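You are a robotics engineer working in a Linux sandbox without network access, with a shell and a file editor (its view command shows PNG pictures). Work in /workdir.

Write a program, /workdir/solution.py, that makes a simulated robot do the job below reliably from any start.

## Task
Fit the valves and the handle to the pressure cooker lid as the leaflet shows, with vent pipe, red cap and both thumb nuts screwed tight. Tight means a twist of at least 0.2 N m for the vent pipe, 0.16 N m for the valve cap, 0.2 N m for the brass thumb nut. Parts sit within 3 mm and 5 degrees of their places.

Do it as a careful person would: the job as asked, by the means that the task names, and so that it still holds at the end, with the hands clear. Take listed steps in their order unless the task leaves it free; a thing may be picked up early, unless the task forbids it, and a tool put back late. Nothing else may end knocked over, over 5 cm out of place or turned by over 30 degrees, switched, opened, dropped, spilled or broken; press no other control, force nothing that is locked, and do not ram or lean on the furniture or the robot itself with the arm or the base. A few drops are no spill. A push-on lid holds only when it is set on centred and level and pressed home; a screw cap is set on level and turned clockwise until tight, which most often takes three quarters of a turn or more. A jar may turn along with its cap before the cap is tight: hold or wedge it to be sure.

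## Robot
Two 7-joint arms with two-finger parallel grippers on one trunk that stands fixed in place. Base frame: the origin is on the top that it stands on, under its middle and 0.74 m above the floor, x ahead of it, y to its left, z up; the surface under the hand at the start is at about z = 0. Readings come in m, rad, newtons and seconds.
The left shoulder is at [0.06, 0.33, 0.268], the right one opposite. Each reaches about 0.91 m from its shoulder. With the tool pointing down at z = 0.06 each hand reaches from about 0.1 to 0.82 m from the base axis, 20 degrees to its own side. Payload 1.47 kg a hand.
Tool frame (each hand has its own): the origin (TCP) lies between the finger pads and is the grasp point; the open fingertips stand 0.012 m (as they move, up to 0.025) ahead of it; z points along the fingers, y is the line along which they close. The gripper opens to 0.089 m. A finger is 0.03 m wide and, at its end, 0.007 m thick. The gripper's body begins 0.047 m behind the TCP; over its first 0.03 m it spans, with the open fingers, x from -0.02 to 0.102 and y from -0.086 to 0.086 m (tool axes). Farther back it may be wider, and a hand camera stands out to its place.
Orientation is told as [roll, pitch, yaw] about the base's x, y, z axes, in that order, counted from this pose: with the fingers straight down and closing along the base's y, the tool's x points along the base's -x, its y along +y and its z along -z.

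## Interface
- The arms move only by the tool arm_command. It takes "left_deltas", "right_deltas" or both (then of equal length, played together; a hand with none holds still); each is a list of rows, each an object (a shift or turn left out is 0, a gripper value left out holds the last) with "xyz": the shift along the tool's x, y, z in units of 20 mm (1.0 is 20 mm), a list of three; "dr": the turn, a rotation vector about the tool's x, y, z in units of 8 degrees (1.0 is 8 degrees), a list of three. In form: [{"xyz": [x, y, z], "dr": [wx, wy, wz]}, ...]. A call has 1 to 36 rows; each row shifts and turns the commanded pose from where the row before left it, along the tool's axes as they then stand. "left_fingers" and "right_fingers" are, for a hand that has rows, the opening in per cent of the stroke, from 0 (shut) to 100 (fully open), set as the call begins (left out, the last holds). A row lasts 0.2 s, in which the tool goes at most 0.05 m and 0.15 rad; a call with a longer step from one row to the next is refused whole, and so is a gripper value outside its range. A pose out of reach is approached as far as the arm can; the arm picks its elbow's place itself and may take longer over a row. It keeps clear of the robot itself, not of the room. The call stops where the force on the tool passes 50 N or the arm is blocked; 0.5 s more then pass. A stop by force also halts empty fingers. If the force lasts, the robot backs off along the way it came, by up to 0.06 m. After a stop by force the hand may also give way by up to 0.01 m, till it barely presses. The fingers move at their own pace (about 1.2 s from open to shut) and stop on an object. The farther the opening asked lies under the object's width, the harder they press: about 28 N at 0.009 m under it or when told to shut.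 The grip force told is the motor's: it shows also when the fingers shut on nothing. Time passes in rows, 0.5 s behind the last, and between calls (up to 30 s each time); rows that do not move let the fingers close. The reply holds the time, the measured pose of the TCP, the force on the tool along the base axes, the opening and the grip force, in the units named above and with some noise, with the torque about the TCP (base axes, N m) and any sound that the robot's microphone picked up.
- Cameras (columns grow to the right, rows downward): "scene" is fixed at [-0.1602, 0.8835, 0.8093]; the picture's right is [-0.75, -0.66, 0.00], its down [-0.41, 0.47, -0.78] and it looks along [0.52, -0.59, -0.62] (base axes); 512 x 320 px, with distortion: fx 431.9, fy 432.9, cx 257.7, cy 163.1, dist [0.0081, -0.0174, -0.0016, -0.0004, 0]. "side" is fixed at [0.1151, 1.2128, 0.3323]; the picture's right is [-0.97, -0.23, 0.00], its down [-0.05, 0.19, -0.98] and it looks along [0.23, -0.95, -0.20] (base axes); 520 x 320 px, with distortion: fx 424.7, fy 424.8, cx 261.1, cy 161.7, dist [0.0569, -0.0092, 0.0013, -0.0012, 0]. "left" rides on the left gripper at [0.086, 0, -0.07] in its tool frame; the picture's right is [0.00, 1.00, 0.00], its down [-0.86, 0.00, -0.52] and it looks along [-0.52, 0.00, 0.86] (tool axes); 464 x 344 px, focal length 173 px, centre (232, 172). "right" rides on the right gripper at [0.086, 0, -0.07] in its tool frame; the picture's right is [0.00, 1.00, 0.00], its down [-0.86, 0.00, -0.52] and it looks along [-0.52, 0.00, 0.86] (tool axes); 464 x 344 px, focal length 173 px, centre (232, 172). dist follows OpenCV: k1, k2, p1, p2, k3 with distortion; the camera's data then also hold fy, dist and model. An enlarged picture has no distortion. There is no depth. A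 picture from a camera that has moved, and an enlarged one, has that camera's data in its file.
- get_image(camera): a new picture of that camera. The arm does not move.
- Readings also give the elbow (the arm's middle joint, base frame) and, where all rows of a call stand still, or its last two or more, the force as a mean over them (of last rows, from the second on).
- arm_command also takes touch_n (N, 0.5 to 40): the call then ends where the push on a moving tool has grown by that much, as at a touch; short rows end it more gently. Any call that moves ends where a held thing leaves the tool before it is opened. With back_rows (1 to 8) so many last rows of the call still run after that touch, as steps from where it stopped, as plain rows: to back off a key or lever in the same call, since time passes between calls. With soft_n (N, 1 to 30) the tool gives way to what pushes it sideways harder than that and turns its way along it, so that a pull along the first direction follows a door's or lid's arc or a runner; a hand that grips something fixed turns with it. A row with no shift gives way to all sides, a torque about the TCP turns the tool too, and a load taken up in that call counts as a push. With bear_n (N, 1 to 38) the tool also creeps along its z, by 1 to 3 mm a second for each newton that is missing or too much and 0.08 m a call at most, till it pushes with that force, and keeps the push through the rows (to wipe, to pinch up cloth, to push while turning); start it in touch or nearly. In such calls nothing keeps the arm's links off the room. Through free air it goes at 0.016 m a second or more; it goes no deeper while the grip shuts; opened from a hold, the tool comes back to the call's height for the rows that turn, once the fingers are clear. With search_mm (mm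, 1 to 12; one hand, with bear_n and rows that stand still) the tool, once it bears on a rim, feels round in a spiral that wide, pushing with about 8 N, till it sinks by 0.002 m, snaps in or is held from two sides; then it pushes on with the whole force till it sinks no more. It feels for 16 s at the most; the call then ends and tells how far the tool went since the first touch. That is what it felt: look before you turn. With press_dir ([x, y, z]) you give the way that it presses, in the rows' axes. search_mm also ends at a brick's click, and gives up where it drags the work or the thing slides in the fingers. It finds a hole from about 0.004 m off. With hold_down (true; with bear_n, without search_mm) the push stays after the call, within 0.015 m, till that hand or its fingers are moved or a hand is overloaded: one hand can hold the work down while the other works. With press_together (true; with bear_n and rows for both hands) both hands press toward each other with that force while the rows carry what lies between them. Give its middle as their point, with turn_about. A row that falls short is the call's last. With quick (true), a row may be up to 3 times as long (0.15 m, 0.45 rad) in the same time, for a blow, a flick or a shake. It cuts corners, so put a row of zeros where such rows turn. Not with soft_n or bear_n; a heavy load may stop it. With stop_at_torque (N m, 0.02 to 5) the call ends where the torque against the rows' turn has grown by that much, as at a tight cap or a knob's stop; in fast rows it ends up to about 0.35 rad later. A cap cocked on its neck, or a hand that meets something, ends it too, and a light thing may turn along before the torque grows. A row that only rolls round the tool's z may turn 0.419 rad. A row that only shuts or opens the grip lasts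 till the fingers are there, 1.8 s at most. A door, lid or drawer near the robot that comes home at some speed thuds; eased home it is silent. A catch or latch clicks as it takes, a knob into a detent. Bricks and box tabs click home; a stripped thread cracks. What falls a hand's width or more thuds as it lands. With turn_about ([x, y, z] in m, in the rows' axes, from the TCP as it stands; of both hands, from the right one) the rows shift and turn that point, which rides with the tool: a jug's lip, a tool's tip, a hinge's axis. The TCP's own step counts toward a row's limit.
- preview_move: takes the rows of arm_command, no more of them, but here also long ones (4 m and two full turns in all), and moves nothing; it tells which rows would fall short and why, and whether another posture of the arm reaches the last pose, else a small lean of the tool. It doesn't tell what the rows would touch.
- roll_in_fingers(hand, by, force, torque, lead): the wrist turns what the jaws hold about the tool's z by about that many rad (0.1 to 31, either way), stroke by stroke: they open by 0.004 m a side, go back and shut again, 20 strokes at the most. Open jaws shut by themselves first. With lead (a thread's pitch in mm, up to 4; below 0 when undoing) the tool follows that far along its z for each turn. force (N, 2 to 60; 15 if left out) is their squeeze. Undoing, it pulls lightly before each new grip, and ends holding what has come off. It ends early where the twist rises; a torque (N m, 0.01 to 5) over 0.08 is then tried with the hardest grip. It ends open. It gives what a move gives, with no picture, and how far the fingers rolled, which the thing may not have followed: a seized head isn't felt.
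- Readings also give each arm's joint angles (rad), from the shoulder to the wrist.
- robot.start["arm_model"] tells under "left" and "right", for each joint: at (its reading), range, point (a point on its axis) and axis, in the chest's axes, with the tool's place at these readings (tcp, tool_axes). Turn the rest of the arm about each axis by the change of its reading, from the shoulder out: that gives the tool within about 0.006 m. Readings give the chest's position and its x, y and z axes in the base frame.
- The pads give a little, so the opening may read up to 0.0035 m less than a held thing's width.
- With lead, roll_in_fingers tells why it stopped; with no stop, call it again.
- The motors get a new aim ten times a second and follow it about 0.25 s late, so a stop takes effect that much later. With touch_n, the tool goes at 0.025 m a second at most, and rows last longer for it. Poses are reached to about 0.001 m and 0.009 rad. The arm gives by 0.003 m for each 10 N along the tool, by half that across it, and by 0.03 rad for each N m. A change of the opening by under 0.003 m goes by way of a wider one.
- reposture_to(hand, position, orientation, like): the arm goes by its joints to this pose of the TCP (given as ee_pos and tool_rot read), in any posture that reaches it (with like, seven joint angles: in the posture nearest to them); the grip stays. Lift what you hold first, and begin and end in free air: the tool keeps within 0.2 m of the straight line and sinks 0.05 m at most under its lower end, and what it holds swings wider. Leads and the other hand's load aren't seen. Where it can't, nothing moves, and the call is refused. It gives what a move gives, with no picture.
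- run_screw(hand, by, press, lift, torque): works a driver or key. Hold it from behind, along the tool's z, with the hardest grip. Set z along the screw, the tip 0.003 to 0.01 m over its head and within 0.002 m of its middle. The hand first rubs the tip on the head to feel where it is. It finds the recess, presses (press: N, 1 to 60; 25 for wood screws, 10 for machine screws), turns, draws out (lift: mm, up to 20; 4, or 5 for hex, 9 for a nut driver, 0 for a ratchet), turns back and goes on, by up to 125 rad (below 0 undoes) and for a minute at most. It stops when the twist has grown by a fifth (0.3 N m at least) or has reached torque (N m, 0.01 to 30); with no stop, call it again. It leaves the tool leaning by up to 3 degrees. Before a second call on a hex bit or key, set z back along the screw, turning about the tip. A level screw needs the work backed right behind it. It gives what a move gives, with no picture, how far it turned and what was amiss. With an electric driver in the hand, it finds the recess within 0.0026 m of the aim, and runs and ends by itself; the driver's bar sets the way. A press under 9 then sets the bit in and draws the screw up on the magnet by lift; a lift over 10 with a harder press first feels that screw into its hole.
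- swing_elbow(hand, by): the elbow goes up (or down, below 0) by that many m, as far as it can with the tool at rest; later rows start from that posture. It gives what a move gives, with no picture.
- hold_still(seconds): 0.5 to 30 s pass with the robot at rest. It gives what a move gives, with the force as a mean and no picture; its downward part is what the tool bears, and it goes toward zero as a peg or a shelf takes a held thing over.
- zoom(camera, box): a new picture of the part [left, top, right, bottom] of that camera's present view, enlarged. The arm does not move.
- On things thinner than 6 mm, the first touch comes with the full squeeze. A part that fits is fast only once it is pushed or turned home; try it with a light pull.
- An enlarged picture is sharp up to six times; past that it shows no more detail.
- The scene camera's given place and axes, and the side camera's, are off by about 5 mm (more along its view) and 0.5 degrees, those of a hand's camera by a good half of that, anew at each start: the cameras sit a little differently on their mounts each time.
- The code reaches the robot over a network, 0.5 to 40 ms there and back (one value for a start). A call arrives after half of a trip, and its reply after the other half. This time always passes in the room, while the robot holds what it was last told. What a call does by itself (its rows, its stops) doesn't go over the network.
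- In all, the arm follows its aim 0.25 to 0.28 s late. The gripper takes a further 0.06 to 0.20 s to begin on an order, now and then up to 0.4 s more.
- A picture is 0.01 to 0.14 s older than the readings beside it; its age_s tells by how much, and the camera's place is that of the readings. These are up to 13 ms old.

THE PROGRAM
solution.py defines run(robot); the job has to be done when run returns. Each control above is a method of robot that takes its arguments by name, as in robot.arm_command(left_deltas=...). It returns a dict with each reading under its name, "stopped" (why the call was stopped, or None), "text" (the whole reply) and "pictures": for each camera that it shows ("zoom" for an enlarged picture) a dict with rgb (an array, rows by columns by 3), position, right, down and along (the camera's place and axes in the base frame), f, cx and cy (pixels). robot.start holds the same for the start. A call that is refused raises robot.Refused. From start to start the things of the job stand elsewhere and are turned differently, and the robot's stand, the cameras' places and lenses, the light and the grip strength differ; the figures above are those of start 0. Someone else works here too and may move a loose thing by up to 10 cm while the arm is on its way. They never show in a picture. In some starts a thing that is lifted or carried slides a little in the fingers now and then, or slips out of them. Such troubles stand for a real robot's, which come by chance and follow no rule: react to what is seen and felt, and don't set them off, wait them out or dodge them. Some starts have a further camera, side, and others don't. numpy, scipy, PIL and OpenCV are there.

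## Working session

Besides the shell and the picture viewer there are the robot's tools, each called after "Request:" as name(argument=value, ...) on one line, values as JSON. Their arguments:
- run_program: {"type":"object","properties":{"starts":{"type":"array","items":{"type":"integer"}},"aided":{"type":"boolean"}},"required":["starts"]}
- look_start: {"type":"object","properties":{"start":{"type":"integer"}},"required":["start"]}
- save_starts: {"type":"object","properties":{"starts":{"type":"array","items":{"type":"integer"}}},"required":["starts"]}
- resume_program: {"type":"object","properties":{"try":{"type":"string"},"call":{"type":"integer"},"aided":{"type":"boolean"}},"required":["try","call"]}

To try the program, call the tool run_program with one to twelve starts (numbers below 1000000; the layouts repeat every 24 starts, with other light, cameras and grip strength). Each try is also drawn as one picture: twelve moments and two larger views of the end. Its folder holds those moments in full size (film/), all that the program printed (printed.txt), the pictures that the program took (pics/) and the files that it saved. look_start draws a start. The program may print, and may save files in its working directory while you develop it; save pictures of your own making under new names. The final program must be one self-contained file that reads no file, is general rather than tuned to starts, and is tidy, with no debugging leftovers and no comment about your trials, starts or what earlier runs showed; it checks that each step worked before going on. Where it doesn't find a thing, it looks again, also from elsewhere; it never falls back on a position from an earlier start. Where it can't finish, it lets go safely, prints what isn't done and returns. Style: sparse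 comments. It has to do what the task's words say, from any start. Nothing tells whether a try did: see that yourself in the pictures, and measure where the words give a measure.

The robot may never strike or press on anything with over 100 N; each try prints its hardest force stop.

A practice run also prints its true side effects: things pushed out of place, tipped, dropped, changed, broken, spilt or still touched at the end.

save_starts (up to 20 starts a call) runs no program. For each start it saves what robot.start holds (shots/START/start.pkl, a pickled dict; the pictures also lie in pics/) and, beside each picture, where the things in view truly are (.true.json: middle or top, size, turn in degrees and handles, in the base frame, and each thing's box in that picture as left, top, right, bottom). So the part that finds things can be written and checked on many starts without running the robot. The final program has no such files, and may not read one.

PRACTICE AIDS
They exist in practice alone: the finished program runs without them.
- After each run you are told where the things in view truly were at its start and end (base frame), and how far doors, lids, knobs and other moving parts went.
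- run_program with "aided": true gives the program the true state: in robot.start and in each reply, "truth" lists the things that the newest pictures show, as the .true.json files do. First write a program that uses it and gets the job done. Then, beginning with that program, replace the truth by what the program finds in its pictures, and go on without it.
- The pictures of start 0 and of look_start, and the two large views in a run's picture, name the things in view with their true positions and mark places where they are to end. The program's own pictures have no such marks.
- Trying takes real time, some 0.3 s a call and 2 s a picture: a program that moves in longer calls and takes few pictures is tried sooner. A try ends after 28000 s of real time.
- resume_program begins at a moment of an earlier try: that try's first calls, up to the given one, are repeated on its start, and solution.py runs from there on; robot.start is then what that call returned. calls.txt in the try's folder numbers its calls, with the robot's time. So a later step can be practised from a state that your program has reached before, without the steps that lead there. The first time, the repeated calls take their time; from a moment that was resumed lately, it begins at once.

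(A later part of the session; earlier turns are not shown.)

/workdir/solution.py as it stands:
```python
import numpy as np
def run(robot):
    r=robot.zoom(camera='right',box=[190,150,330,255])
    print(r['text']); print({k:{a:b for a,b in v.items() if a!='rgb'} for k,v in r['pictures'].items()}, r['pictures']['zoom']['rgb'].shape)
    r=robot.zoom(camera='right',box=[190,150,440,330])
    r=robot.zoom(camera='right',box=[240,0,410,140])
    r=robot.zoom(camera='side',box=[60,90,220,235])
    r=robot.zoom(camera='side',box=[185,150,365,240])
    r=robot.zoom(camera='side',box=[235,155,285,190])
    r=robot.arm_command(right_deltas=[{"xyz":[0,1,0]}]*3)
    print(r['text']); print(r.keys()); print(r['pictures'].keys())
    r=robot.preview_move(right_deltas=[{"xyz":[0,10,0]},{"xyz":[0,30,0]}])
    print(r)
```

View /workdir/runs/003_start0/film.png

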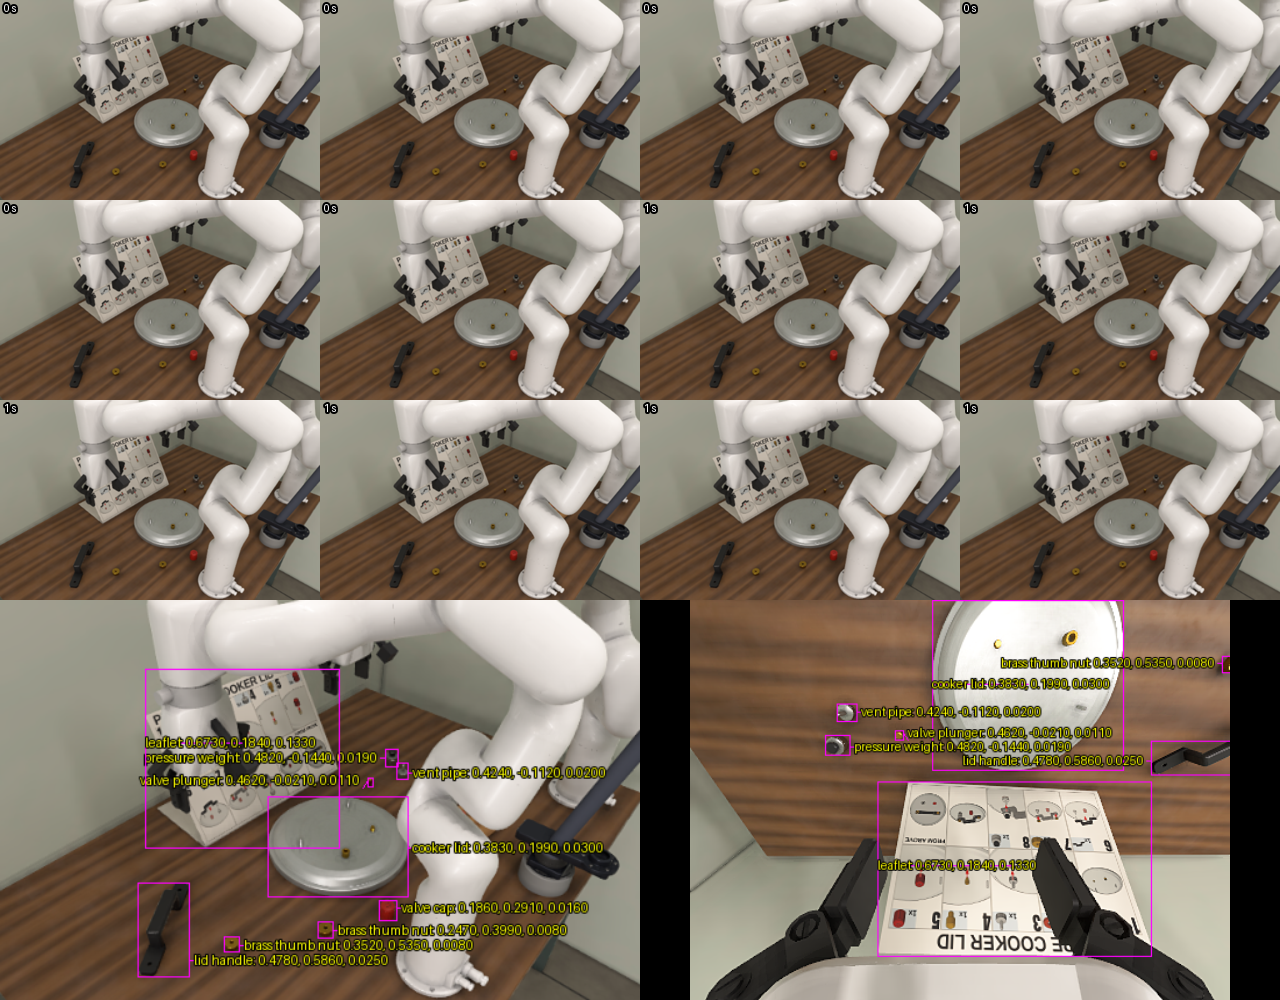

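```bash
cd /workdir; cat > mont.py <<'E'
import sys
from PIL import Image
out=sys.argv[1]; cols=int(sys.argv[2]); ims=[Image.open(f).convert('RGB') for f in sys.argv[3:]]
w=max(i.width for i in ims); h=max(i.height for i in ims)
M=Image.new('RGB',(w*cols,h*((len(ims)+cols-1)//cols)))
for k,i in enumerate(ims): M.paste(i,((k%cols)*w,(k//cols)*h))
M.save(out)
E
python3 mont.py m.png 3 runs/003_start0/pics/00[1-6]_zoom.png
```

```text
(no output)
```

View /workdir/m.png

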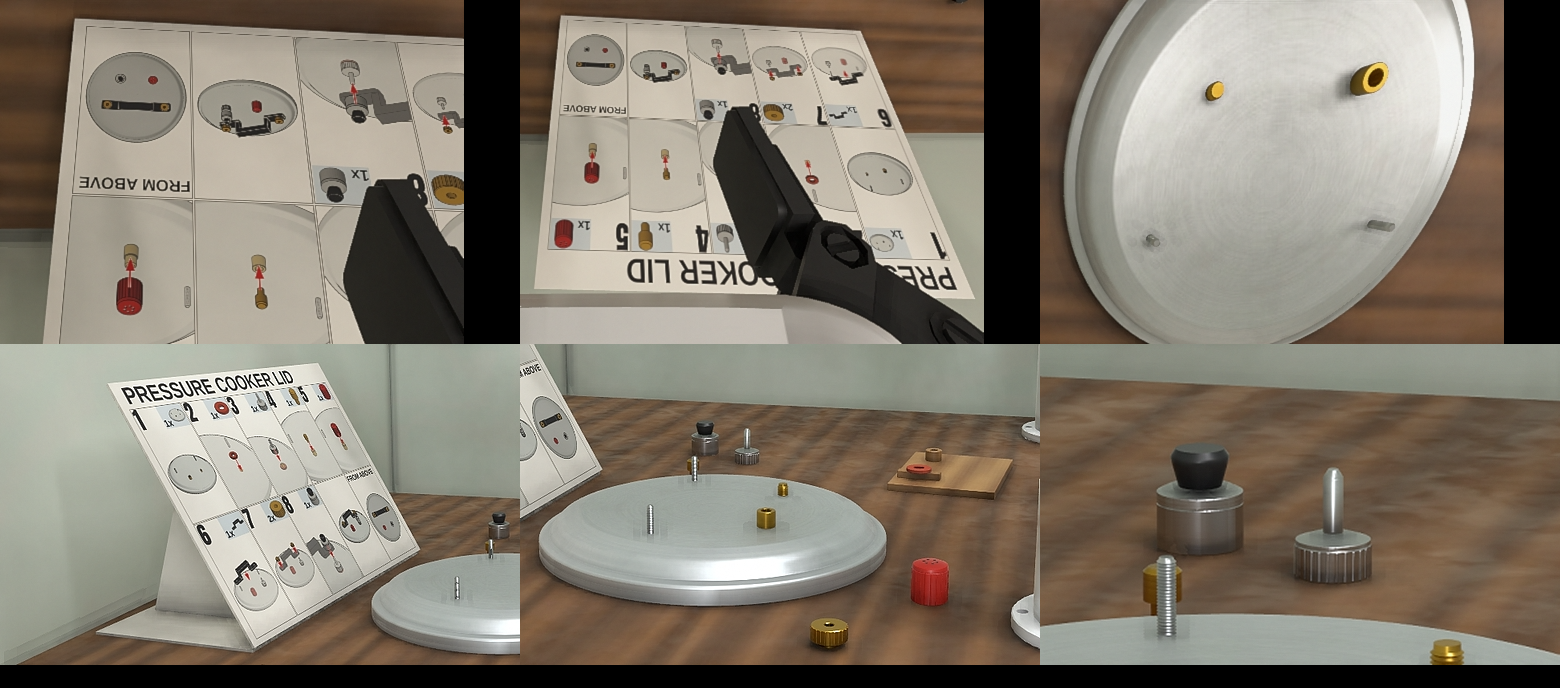

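```bash
cd /workdir; cat > base.py <<'E'
import numpy as np, cv2
from scipy.spatial.transform import Rotation as Rot
R0=np.diag([-1.,1.,-1.])
def rot(rpy): return Rot.from_euler('xyz',rpy).as_matrix()@R0
def down(yaw,pitch=0.): return rot([0,pitch,yaw])
class Bot:
    def __init__(s,robot):
        s.r=robot; s.last=dict(robot.start)
    def call(s,name,**k):
        r=getattr(s.r,name)(**k)
        s.last.update({a:b for a,b in r.items() if a not in('pictures',)})
        return r
    def pose(s,h): return np.array(s.last[h+'_ee_pos']),rot(s.last[h+'_tool_rot'])
    def rows(s,p0,Ra,p1,Rb,step=0.04,astep=0.14):
        w=Rot.from_matrix(Ra.T@Rb).as_rotvec()
        n=max(1,int(np.ceil(max(np.linalg.norm(p1-p0)/step,np.linalg.norm(w)/astep))))
        out=[]
        for i in range(n):
            R=Ra@Rot.from_rotvec(w*i/n).as_matrix()
            out.append({'xyz':(R.T@(p1-p0)/n/0.02).tolist(),'dr':(w/n/np.radians(8)).tolist()})
        return out
    def move(s,h,p,R=None,step=0.04,**k):
        p0,Ra=s.pose(h)
        if R is None: R=Ra
        rows=s.rows(p0,Ra,np.array(p,float),R,step)
        while rows:
            r=s.call('arm_command',**{h+'_deltas':rows[:36]},**k); rows=rows[36:]
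            if r['stopped']: print('STOP',r['stopped']); break
        q,Q=s.pose(h)
        print('move',h,np.round(p,4),'err',np.round((q-p)*1000,1),np.round(Rot.from_matrix(Q@R.T).as_rotvec(),3))
        return r
def project(c,P):
    d=np.asarray(P,float)-c['position']
    z=d@c['along']
    return np.stack([c['cx']+c['f']*(d@c['right'])/z,c['cy']+c.get('fy',c['f'])*(d@c['down'])/z],-1)
E
cat > t1.py <<'E'
def zoom_at(b,cam,P,half):
    c=b.call('get_image',camera=cam)['pictures'][cam]
    u,v=project(c,P); d=(np.array(P)-c['position'])@c['along']; h=half*c['f']/d
    return b.call('zoom',camera=cam,box=[int(u-h*1.35),int(v-h),int(u+h*1.35),int(v+h)])
def run(robot):
    b=Bot(robot)
    b.move('right',[0.45,0.17,0.33],down(0,-0.25))
    b.move('right',[0.45,0.17,0.33],down(0,-0.25))
    b.move('right',[0.45,0.17,0.33],down(0,-0.25))
    print(b.last['text'])
    b.call('get_image',camera='right')
    b.move('right',[0.50,0.17,0.26],down(0,-0.9))
    print(b.last['text'])
    r=b.call('get_image',camera='right')
    c=r['pictures']['right']
    for dy in (0.14,0,-0.14):
        for (x,z) in ((0.68,0.19),(0.61,0.07)):
            u,v=project(c,[x,0.184+dy,z])
            try: b.call('zoom',camera='right',box=[int(u-67),int(v-50),int(u+67),int(v+50)])
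            except robot.Refused as e: print(e)
E
cat base.py t1.py > solution.py
```

```text
(no output)
```

Request:
run_program(starts=[0])

```text
start 0: the program ran to its end; ended at 5 s after 12 calls; force stops 0; side effects: none; picture: runs/004_start0/film.png
truly, at the start (base frame, m): cooker lid middle [0.383, 0.199, 0.03], turned 93.0 degrees; fibre washer middle [0.226, -0.053, 0.018], turned -96.0 degrees; pressure weight middle [0.482, -0.144, 0.019], turned 157.0 degrees; valve plunger middle [0.462, -0.021, 0.011], turned -110.0 degrees; lid handle middle [0.478, 0.586, 0.025], turned -55.0 degrees; vent pipe middle [0.424, -0.112, 0.02], turned 164.0 degrees; valve cap middle [0.186, 0.291, 0.016], turned 116.0 degrees; brass thumb nut middle [0.247, 0.399, 0.008], turned -4.0 degrees; brass thumb nut middle [0.352, 0.535, 0.008], turned 14.0 degrees; leaflet middle [0.673, 0.184, 0.133], turned -93.0 degrees; valve parts board middle [0.193, -0.095, 0.01], turned -96.0 degrees
truly, at the end (base frame, m): cooker lid middle [0.383, 0.199, 0.03], turned 93.0 degrees; fibre washer middle [0.226, -0.053, 0.018], turned -96.0 degrees; pressure weight middle [0.482, -0.144, 0.019], turned 157.0 degrees; valve plunger middle [0.462, -0.021, 0.011], turned -110.0 degrees; lid handle middle [0.478, 0.586, 0.025], turned -55.0 degrees; vent pipe middle [0.424, -0.112, 0.02], turned 164.0 degrees; valve cap middle [0.186, 0.291, 0.016], turned 116.0 degrees; brass thumb nut middle [0.247, 0.399, 0.008], turned -4.0 degrees; brass thumb nut middle [0.352, 0.535, 0.008], turned 14.0 degrees; leaflet middle [0.673, 0.184, 0.133], turned -93.0 degrees
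move right [0.45 0.17 0.33] err [-2.9 -0.1 -1.2] [ 0.002 -0.001 -0.002]
move right [0.45 0.17 0.33] err [1.  0.  0.5] [ 0.002 -0.    -0.004]
move right [0.45 0.17 0.33] err [0.6 0.4 0.8] [ 0.002 -0.001  0.005]
t: 3.3
left_ee_pos: [0.3865, 0.5112, 0.3279]
left_tool_rot: [0.0, 0.0, 0.0]
left_contact_force: [-0.4, -0.9, 0.8]
left_moment: [0.02, 0.01, 0.03]
left_gripper_width: 0.0887
left_finger_force: 0.1
left_joint angles: [-1.101, -0.414, 0.48, 2.107, 0.188, 1.408, 2.454]
left_elbow: [0.0474, 0.252, 0.5564]
right_ee_pos: [0.4506, 0.1704, 0.3308]
right_tool_rot: [0.002, -0.251, 0.005]
right_contact_force: [0.3, 0.0, 0.8]
right_moment: [0.0, -0.01, -0.02]
right_gripper_width: 0.0889
right_finger_force: 0.0
right_joint angles: [0.848, 0.461, 0.195, 1.189, -0.304, 1.37, -2.087]
right_elbow: [0.1678, -0.1914, 0.5076]
right joints allow a turn about the tool's z of: [5.411, -1.047]
chest position: [-0.0001, 0.0, 0.2679]
chest axes: [[1.0, 0.0, 0.0], [0.0, 1.0, 0.0], [0.0, 0.0, 1.0]]
move right [0.5  0.17 0.26] err [-1.4 -1.6 -0.1] [-0.006  0.001 -0.001]
t: 5.0
left_ee_pos: [0.3865, 0.5112, 0.3279]
left_tool_rot: [0.0, 0.0, 0.0]
left_contact_force: [0.7, 0.6, 0.5]
left_moment: [-0.02, 0.0, 0.04]
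left_gripper_width: 0.0887
left_finger_force: 0.1
left_joint angles: [-1.101, -0.414, 0.48, 2.107, 0.188, 1.408, 2.454]
left_elbow: [0.0474, 0.252, 0.5564]
right_ee_pos: [0.4986, 0.1684, 0.2599]
right_tool_rot: [-0.01, -0.899, 0.007]
right_contact_force: [0.0, 0.5, 0.3]
right_moment: [-0.02, 0.0, -0.01]
right_gripper_width: 0.0889
right_finger_force: 0.0
right_joint angles: [1.031, 0.377, 0.003, 1.703, -1.093, 0.866, -1.438]
right_elbow: [0.14, -0.1979, 0.5185]
right joints allow a turn about the tool's z of: [4.538, -1.571]
chest position: [-0.0001, 0.0, 0.2679]
chest axes: [[1.0, 0.0, 0.0], [0.0, 1.0, 0.0], [0.0, 0.0, 1.0]]
```

```bash
cd /workdir; ls runs/004_start0/pics/; python3 -c "
from PIL import Image; import glob
for k,f in enumerate(sorted(glob.glob('runs/004_start0/pics/*zoom.png'))): Image.open(f).rotate(180).save(f'/tmp/z{k}.png')
"; python3 mont.py m.png 3 /tmp/z0.png /tmp/z2.png /tmp/z4.png /tmp/z1.png /tmp/z3.png /tmp/z5.png runs/004_start0/pics/00[12]_right.png
```

```text
000_left.json
000_left.png
000_right.json
000_right.png
000_scene.json
000_scene.png
000_side.json
000_side.png
004_right.json
004_right.png
006_right.json
006_right.png
008_zoom.json
008_zoom.png
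009_zoom.json
009_zoom.png
010_zoom.json
010_zoom.png
011_zoom.json
011_zoom.png
012_zoom.json
012_zoom.png
013_zoom.json
013_zoom.pngTraceback (most recent call last):
  File "/workdir/mont.py", line 3, in <module>
    out=sys.argv[1]; cols=int(sys.argv[2]); ims=[Image.open(f).convert('RGB') for f in sys.argv[3:]]
                                                 ~~~~~~~~~~^^^
    fp = builtins.open(filename, "rb")
FileNotFoundError: [Errno 2] No such file or directory: 'runs/004_start0/pics/00[12]_right.png'
```

View /workdir/m.png

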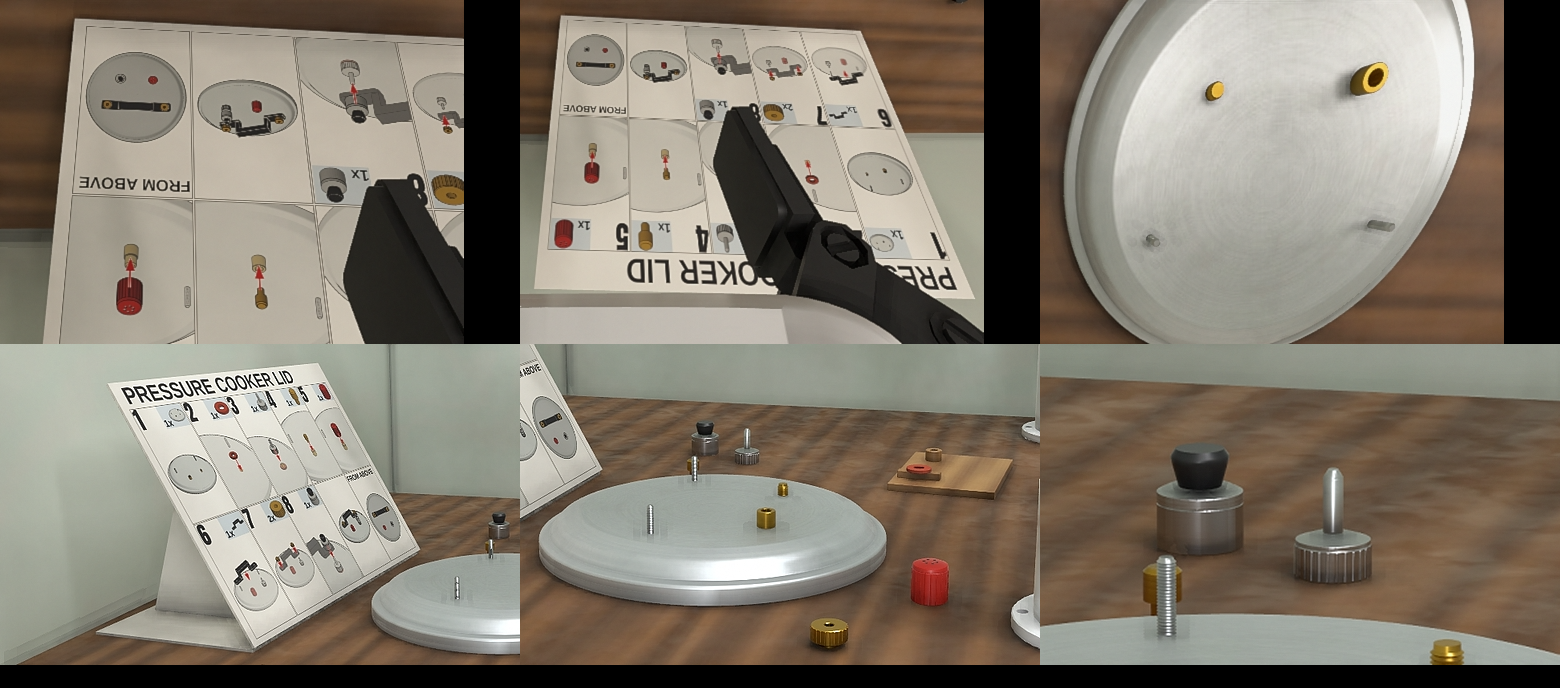

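```bash
cd /workdir; python3 mont.py m.png 3 /tmp/z0.png /tmp/z2.png /tmp/z4.png /tmp/z1.png /tmp/z3.png /tmp/z5.png runs/004_start0/pics/00[46]_right.png
```

```text
(no output)
```

View /workdir/m.png

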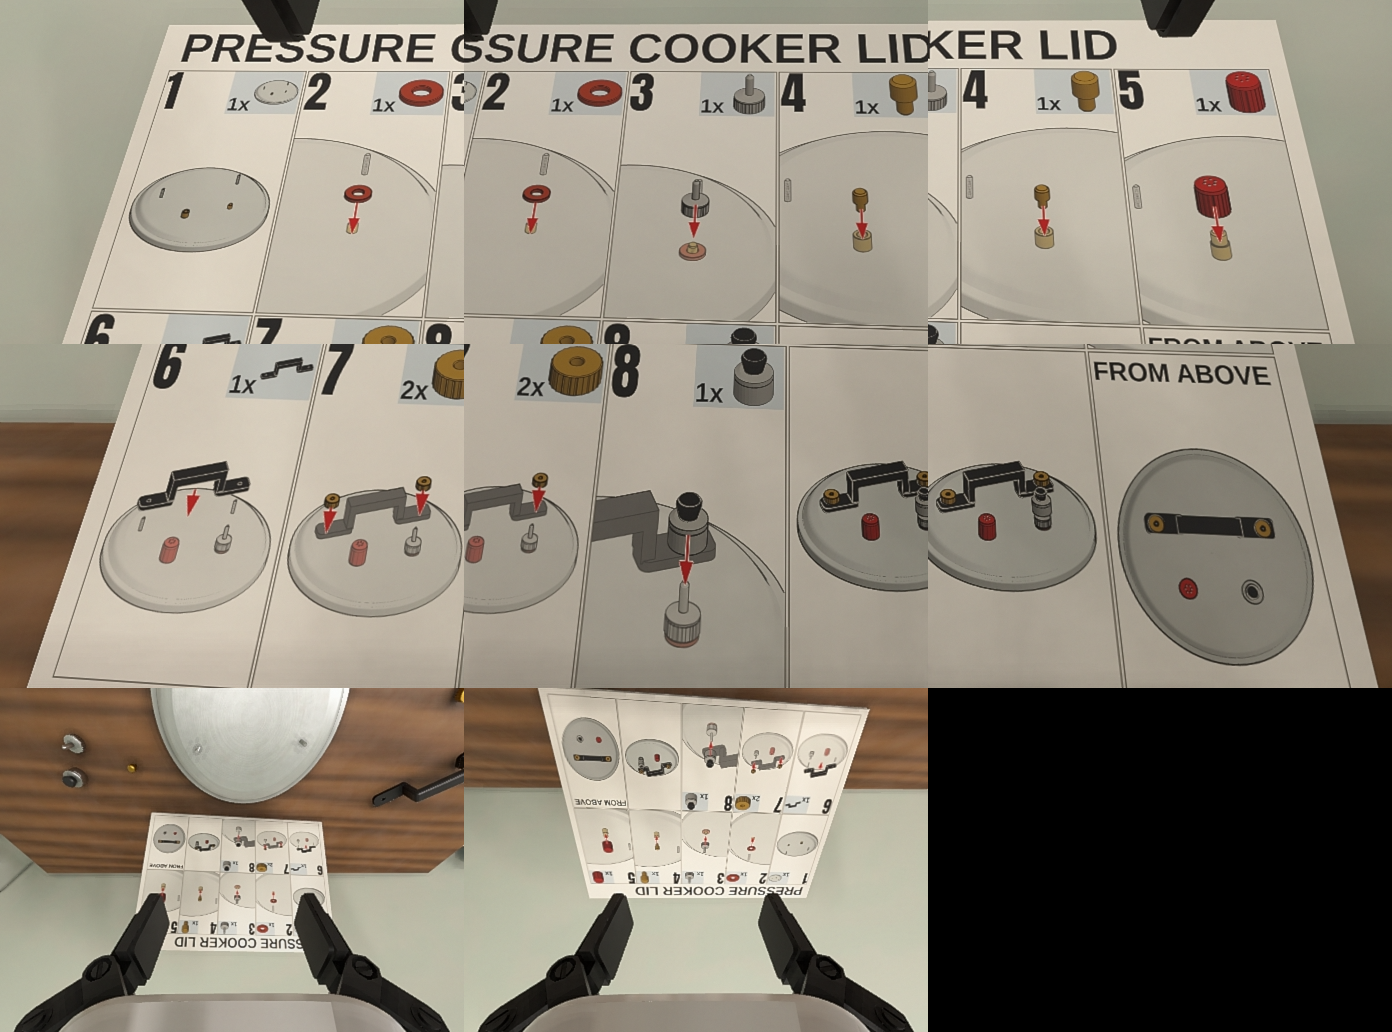

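```bash
cd /workdir; python3 - <<'E'
import json,collections
S=collections.defaultdict(set)
for s in range(24):
    t=json.load(open(f'shots/{s}/pics/000_scene.true.json'))
    for x in t['things']: S[x['name']].add((tuple(x['size']),tuple(x['foot_top_z']),x['tilt']))
for k,v in S.items(): print(k,sorted(v))
E
python3 mont.py m.png 4 $(for i in $(seq 0 11); do echo shots/$i/pics/000_scene.png; done); python3 mont.py m2.png 4 $(for i in $(seq 12 23); do echo shots/$i/pics/000_scene.png; done)
```

```text
cooker lid [((0.304, 0.304, 0.06), (0.0, 0.06), 0)]
fibre washer [((0.026, 0.026, 0.004), (0.016, 0.02), 0)]
pressure weight [((0.032, 0.032, 0.037), (0.0, 0.037), 0)]
valve plunger [((0.013, 0.013, 0.022), (-0.003, 0.016), 90), ((0.013, 0.013, 0.022), (0.0, 0.023), 0)]
lid handle [((0.208, 0.03, 0.05), (0.0, 0.05), 0)]
vent pipe [((0.027, 0.027, 0.039), (-0.002, 0.048), 21), ((0.027, 0.027, 0.039), (0.0, 0.039), 0), ((0.027, 0.027, 0.039), (0.008, 0.047), 0)]
valve cap [((0.028, 0.028, 0.031), (-0.006, 0.033), 90), ((0.028, 0.028, 0.031), (-0.001, 0.028), 88), ((0.028, 0.028, 0.031), (0.0, 0.031), 0), ((0.028, 0.028, 0.031), (0.008, 0.039), 0)]
brass thumb nut [((0.026, 0.025, 0.015), (0.0, 0.015), 0)]
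leaflet [((0.42, 0.193, 0.265), (0.0, 0.265), 0)]
valve parts board [((0.15, 0.11, 0.02), (0.0, 0.02), 0)]
```

View /workdir/m.png

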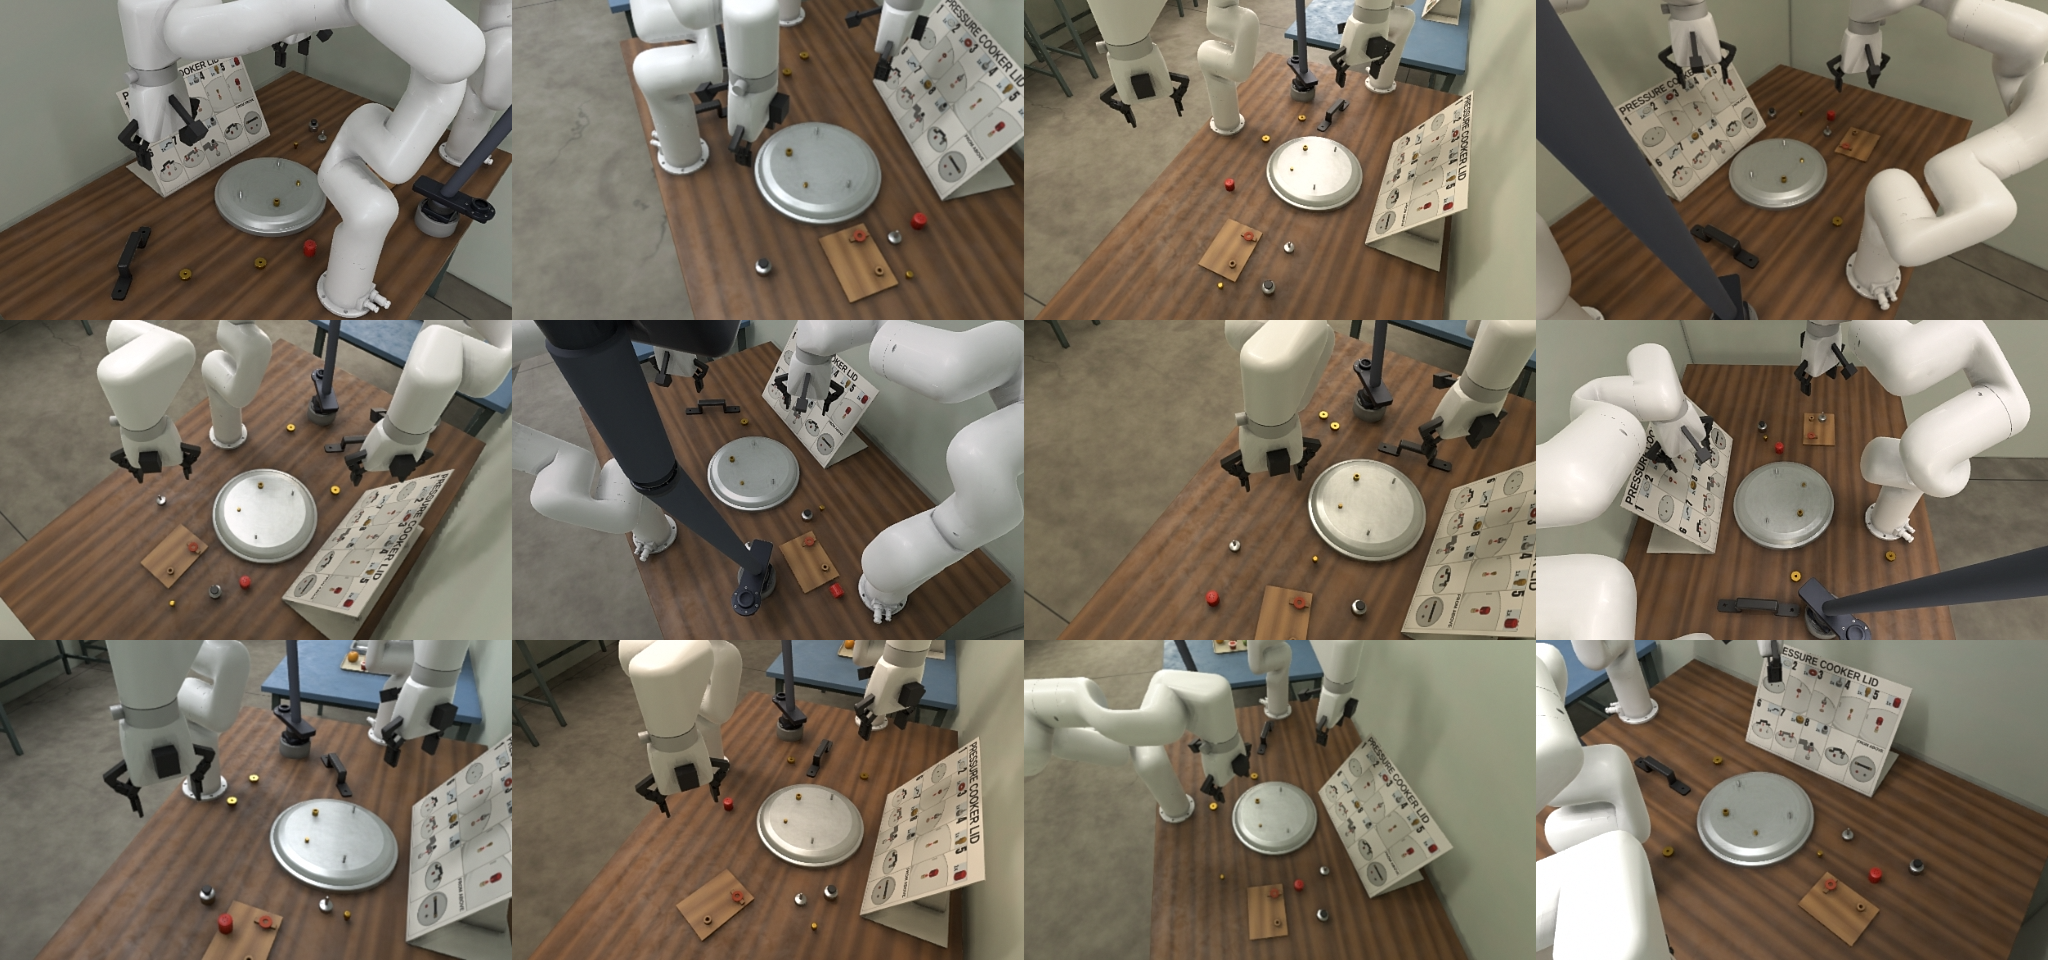

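View /workdir/m2.png

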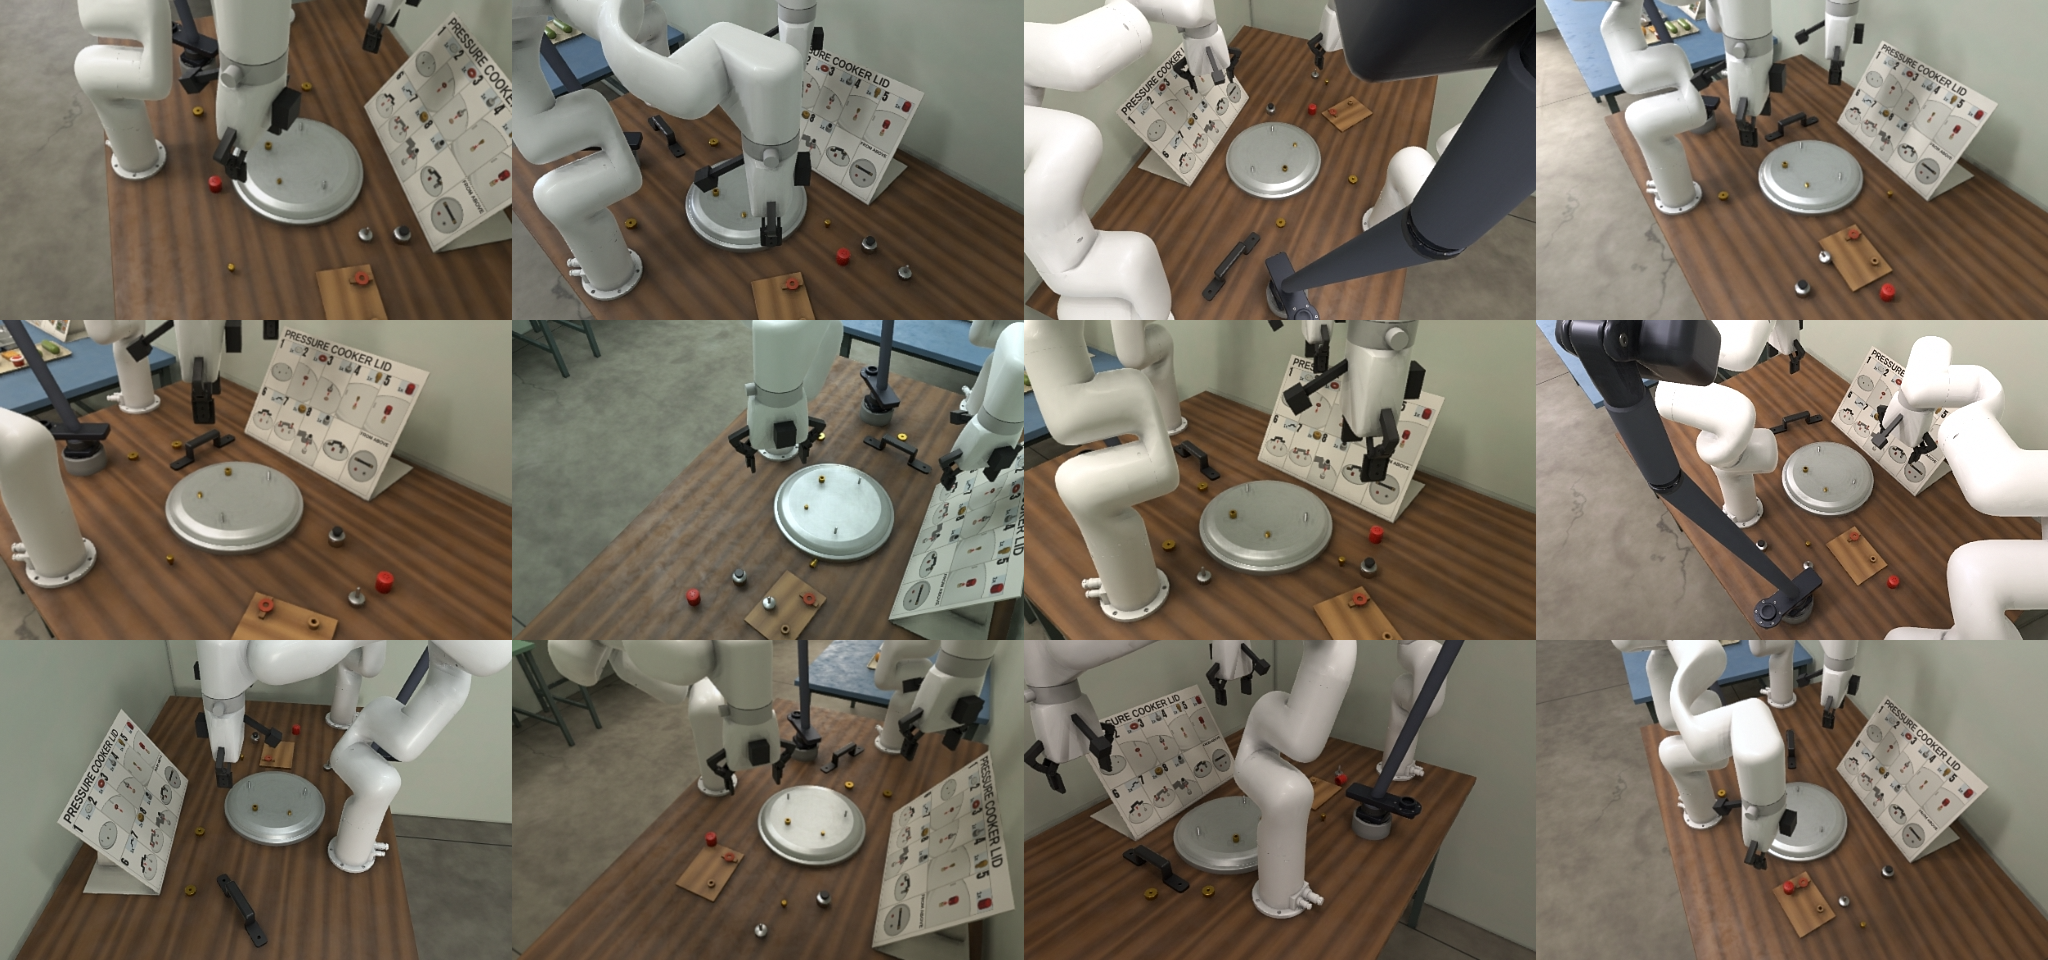

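```bash
cd /workdir; python3 - <<'E'
import json,collections
for s in range(24):
    t=json.load(open(f'shots/{s}/pics/000_scene.true.json'))
    for x in t['things']:
        if x['tilt'] or (x['foot_top_z'][0]!=0 and 'washer' not in x['name']): print(s,x)
import pickle,numpy as np
d=pickle.load(open('shots/0/start.pkl','rb'))
import matplotlib
E
python3 -c "
import cv2, scipy, numpy; print(cv2.__version__, scipy.__version__, numpy.__version__)
import pkgutil; print([m.name for m in pkgutil.iter_modules() if not m.name.startswith('_')])"
```

```text
5 {'name': 'valve cap', 'centre': [0.024, -0.212, 0.014], 'size': [0.028, 0.028, 0.031], 'yaw': -49.0, 'tilt': 88, 'foot_top_z': [-0.001, 0.028], 'box': [317, 263, 332, 278]}
7 {'name': 'vent pipe', 'centre': [0.472, -0.487, 0.028], 'size': [0.027, 0.027, 0.039], 'yaw': 3.0, 'tilt': 0, 'foot_top_z': [0.008, 0.047], 'box': [282, 92, 290, 102]}
8 {'name': 'valve cap', 'centre': [0.509, -0.448, 0.024], 'size': [0.028, 0.028, 0.031], 'yaw': -94.0, 'tilt': 0, 'foot_top_z': [0.008, 0.039], 'box': [218, 274, 233, 295]}
15 {'name': 'vent pipe', 'centre': [0.481, -0.458, 0.023], 'size': [0.027, 0.027, 0.039], 'yaw': -108.0, 'tilt': 21, 'foot_top_z': [-0.002, 0.048], 'box': [283, 251, 295, 264]}
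17 {'name': 'valve plunger', 'centre': [0.459, -0.346, 0.006], 'size': [0.013, 0.013, 0.022], 'yaw': -140.0, 'tilt': 90, 'foot_top_z': [-0.003, 0.016], 'box': [297, 239, 306, 248]}
17 {'name': 'vent pipe', 'centre': [0.535, -0.471, 0.028], 'size': [0.027, 0.027, 0.039], 'yaw': -79.0, 'tilt': 0, 'foot_top_z': [0.008, 0.047], 'box': [250, 276, 263, 292]}
21 {'name': 'valve cap', 'centre': [0.304, -0.4, 0.024], 'size': [0.028, 0.028, 0.031], 'yaw': -20.0, 'tilt': 0, 'foot_top_z': [0.008, 0.039], 'box': [193, 192, 205, 207]}
22 {'name': 'valve cap', 'centre': [0.173, -0.161, 0.014], 'size': [0.028, 0.028, 0.031], 'yaw': 167.0, 'tilt': 90, 'foot_top_z': [-0.006, 0.033], 'box': [310, 134, 323, 146]}
23 {'name': 'valve cap', 'centre': [0.415, -0.476, 0.024], 'size': [0.028, 0.028, 0.031], 'yaw': 158.0, 'tilt': 0, 'foot_top_z': [0.008, 0.039], 'box': [247, 241, 258, 255]}
4.12.0 1.16.1 2.3.5
['base', 'mont', 'show', 'solution', 't1', 'cv2', 'robot_link', 'abc', 'antigravity', 'argparse', 'ast', 'asyncio', 'base64', 'bdb', 'bisect', 'bz2', 'cProfile', 'calendar', 'cmd', 'code', 'codecs', 'codeop', 'collections', 'colorsys', 'compileall', 'concurrent', 'configparser', 'contextlib', 'contextvars', 'copy', 'copyreg', 'csv', 'ctypes', 'curses', 'dataclasses', 'datetime', 'dbm', 'decimal', 'difflib', 'dis', 'doctest', 'email', 'encodings', 'ensurepip', 'enum', 'filecmp', 'fileinput', 'fnmatch', 'fractions', 'ftplib', 'functools', 'genericpath', 'getopt', 'getpass', 'gettext', 'glob', 'graphlib', 'gzip', 'hashlib', 'heapq', 'hmac', 'html', 'http', 'idlelib', 'imaplib', 'importlib', 'inspect', 'io', 'ipaddress', 'json', 'keyword', 'linecache', 'locale', 'logging', 'lzma', 'mailbox', 'mimetypes', 'modulefinder', 'multiprocessing', 'netrc', 'ntpath', 'nturl2path', 'numbers', 'opcode', 'operator',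 'optparse', 'os', 'pathlib', 'pdb', 'pickle', 'pickletools', 'pkgutil', 'platform', 'plistlib', 'poplib', 'posixpath', 'pprint', 'profile', 'pstats', 'pty', 'py_compile', 'pyclbr', 'pydoc', 'pydoc_data', 'queue', 'quopri', 'random', 're', 'reprlib', 'rlcompleter', 'runpy', 'sched', 'secrets', 'selectors', 'shelve', 'shlex', 'shutil', 'signal', 'site', 'smtplib', 'socket', 'socketserver', 'sqlite3', 'sre_compile', 'sre_constants', 'sre_parse', 'ssl', 'stat', 'statistics', 'string', 'stringprep', 'struct', 'subprocess', 'symtable', 'sysconfig', 'tabnanny', 'tarfile', 'tempfile', 'test', 'textwrap', 'this', 'threading', 'timeit', 'tkinter', 'token', 'tokenize', 'tomllib', 'trace', 'traceback', 'tracemalloc', 'tty', 'turtle', 'turtledemo', 'types', 'typing', 'unittest', 'urllib', 'uuid', 'venv', 'warnings', 'wave', 'weakref', 'webbrowser', 'wsgiref', 'xml', 'xmlrpc', 'zipapp', 'zipfile', 'zipimport', 'zoneinfo', 'array', 'binascii', 'cmath', 'fcntl', 'grp', 'math', 'mmap', 'pyexpat', 'readline', 'resource', 'select', 'syslog', 'termios', 'unicodedata', 'xxlimited', 'xxlimited_35', 'xxsubtype', 'zlib', 'OpenGL', 'PIL', 'absl', 'etils', 'fsspec', 'glfw', 'importlib_resources', 'mujoco', 'numpy', 'scipy', 'typing_extensions', 'zipp']Traceback (most recent call last):
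  File "<stdin>", line 8, in <module>
ModuleNotFoundError: No module named 'matplotlib'
```

```bash
cd /workdir; cat > t1.py <<'E'
import pickle
LOG=[]
def zoom_at(b,cam,P,half,tag):
    p,R=b.pose(cam)
    c={'position':p+R@[0.086,0,-0.07],'right':R@[0,1,0],'down':R@[-0.8563,0,-0.5165],'along':R@[-0.5165,0,0.8563],'f':172.8,'cx':232,'cy':172}
    u,v=project(c,P); d=(np.array(P)-c['position'])@c['along']; h=max(28.7,half*c['f']/d)
    r=b.call('zoom',camera=cam,box=[int(u-h*1.35),int(v-h),int(u+h*1.35),int(v+h)])
    LOG.append((tag,cam,p,R,r['pictures']['zoom']))
def hover(b,h,P,yaw,dz=0.08,pitch=0):
    R=down(yaw,pitch)
    b.move(h,np.array(P)-R[:,2]*dz,R)
    b.call('hold_still',seconds=0.5)
def run(robot):
    b=Bot(robot)
    for name,P in (('pipe',[0.424,-0.112,0.02]),('weight',[0.482,-0.144,0.019]),('plunger',[0.462,-0.021,0.011]),('washer',[0.226,-0.053,0.018])):
        for yaw,pitch,dz in ((0.3,0,0.08),(1.3,-0.6,0.10)):
            hover(b,'right',P,yaw,dz,pitch); zoom_at(b,'right',P,0.028,name)
    b.call('get_image',camera='right')
    b.move('right',[0.3,-0.05,0.2],down(0.8))
    for name,P in (('stub',[0.334,0.146,0.04]),('seat',[0.33,0.245,0.04]),('stud',[0.44,0.115,0.045]),('stud',[0.43,0.285,0.045])):
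        for yaw,pitch,dz in ((0.8,0,0.08),(1.3,-0.6,0.10)):
            hover(b,'right',P,yaw,dz,pitch); zoom_at(b,'right',P,0.028,name)
    for yaw in (0.3,1.3,2.3):
        hover(b,'right',[0.383,0.199,0.03],yaw,0.17); zoom_at(b,'right',[0.383,0.199,0.03],0.16,'lid')
    b.move('right',[0.4,-0.3,0.3],down(0))
    for name,P,half in (('nut',[0.352,0.535,0.008],0.028),('handle',[0.478,0.586,0.025],0.1)):
        for yaw,pitch,dz in ((0.6,0,0.10),(0.6,-0.6,0.12)):
            hover(b,'left',P,yaw,dz,pitch); zoom_at(b,'left',P,half,name)
    b.move('left',[0.3,0.4,0.2],down(0))
    P=[0.186,0.291,0.016]
    hover(b,'left',P,-1.57,0.1); zoom_at(b,'left',P,0.028,'cap')
    print(b.last['text'])
    pickle.dump(LOG,open('close0.pkl','wb'))
E
cat base.py t1.py > solution.py
```

```text
(no output)
```

Request:
run_program(starts=[0])

```text
start 0: the program ran to its end; ended at 75 s after 76 calls; force stops 0; side effects: none; picture: runs/005_start0/film.png
truly, at the start (base frame, m): cooker lid middle [0.383, 0.199, 0.03], turned 93.0 degrees; fibre washer middle [0.226, -0.053, 0.018], turned -96.0 degrees; pressure weight middle [0.482, -0.144, 0.019], turned 157.0 degrees; valve plunger middle [0.462, -0.021, 0.011], turned -110.0 degrees; lid handle middle [0.478, 0.586, 0.025], turned -55.0 degrees; vent pipe middle [0.424, -0.112, 0.02], turned 164.0 degrees; valve cap middle [0.186, 0.291, 0.016], turned 116.0 degrees; brass thumb nut middle [0.247, 0.399, 0.008], turned -4.0 degrees; brass thumb nut middle [0.352, 0.535, 0.008], turned 14.0 degrees; leaflet middle [0.673, 0.184, 0.133], turned -93.0 degrees; valve parts board middle [0.193, -0.095, 0.01], turned -96.0 degrees
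truly, at the end (base frame, m): cooker lid middle [0.383, 0.199, 0.03], turned 93.0 degrees; fibre washer middle [0.226, -0.053, 0.018], turned -96.0 degrees; pressure weight middle [0.482, -0.144, 0.019], turned 157.0 degrees; valve plunger middle [0.462, -0.021, 0.011], turned -110.0 degrees; lid handle middle [0.478, 0.586, 0.025], turned -55.0 degrees; vent pipe middle [0.424, -0.112, 0.02], turned 164.0 degrees; valve cap middle [0.186, 0.291, 0.016], turned 116.0 degrees; brass thumb nut middle [0.247, 0.399, 0.008], turned -4.0 degrees; brass thumb nut middle [0.352, 0.535, 0.008], turned 14.0 degrees; valve parts board middle [0.193, -0.095, 0.01], turned -96.0 degrees
 -1. ] [-0.421  0.407 -0.911]
move right [ 0.482 -0.144  0.099] err [ 1.5 -2.2  0.1] [0.005 0.001 0.   ]
STOP stopped in row 2 (right hand): the arm was blocked (forearm on something outside); the commanded pose is now the measured one
move right [ 0.4669 -0.1984  0.1015] err [15.8 53.7 -0.8] [-0.424  0.401 -0.903]
move right [ 0.462 -0.021  0.091] err [ 0.3 -0.8 -0.1] [-0.001  0.003  0.002]
STOP stopped in row 7 (right hand): the arm was blocked (forearm on something outside); the commanded pose is now the measured one
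move right [ 0.4469 -0.0754  0.0935] err [ 5.9 25.7  0.2] [-0.183  0.164 -0.385]
move right [ 0.226 -0.053  0.098] err [ 0.1 -2.8  1.5] [-0.001 -0.003 -0.002]
STOP stopped in row 7 (right hand): the arm was blocked (forearm on something outside); the commanded pose is now the measured one
move right [ 0.2109 -0.1074  0.1005] err [ 4.9 38.6 -3. ] [-0.22   0.207 -0.452]
move right [ 0.3  -0.05  0.2 ] err [0.8 0.9 0. ] [-0.     0.003  0.003]
move right [0.334 0.146 0.12 ] err [-1.2  0.1  1. ] [-0.007 -0.003 -0.006]
move right [0.3189 0.0916 0.1225] err [ 7.6 36.7 -1.4] [-0.355  0.191 -0.345]
move right [0.33  0.245 0.12 ] err [-0.4  3.  -2.3] [-0.004 -0.     0.001]
move right [0.3149 0.1906 0.1225] err [ 7.3 31.2 -0.5] [-0.299  0.163 -0.28 ]
move right [0.44  0.115 0.125] err [-35.6  35.8  -3. ] [ 0.061 -0.054  0.045]
move right [0.4249 0.0606 0.1275] err [-21.7  88.7  -4.5] [-0.446  0.238 -0.438]
move right [0.43  0.285 0.125] err [-0.3 -2.   1.9] [-0.003 -0.006  0.001]
move right [0.4149 0.2306 0.1275] err [ 8.4 40.4 -2.1] [-0.397  0.223 -0.379]
move right [0.383 0.199 0.2  ] err [-0.3 -1.   0.5] [ 0.005 -0.003  0.002]
move right [0.383 0.199 0.2  ] err [0.1 1.2 0.4] [-0.006 -0.005 -0.378]
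move right [0.383 0.199 0.2  ] err [-0.7  2.   0.4] [-0.003 -0.008 -1.378]
STOP stopped in row 13 (right hand): the arm was blocked (forearm on something outside); the commanded pose is now the measured one
move right [ 0.4 -0.3  0.3] err [-0.6 47.4 -8.2] [-0.033 -0.004  0.099]
move left [0.352 0.535 0.108] err [ 4.4 -1.2 -1.2] [-0.003 -0.002 -0.003]
move left [0.2961 0.4967 0.107 ] err [13.3  9.6  1.5] [-0.087  0.131 -0.002]
move left [0.478 0.586 0.125] err [-2.9  3.1 -2.7] [0.006 0.002 0.   ]
move left [0.4221 0.5477 0.124 ] err [-0.7 -3.2  3.3] [-0.004 -0.002 -0.001]
move left [0.3 0.4 0.2] err [ 2.5 -1.6  2.3] [ 0.002 -0.002  0.004]
move left [0.186 0.291 0.116] err [20.6 22.6 13.9] [ 0.002 -0.002  0.289]
5.95 times; it has an f, cx and cy of its own
```

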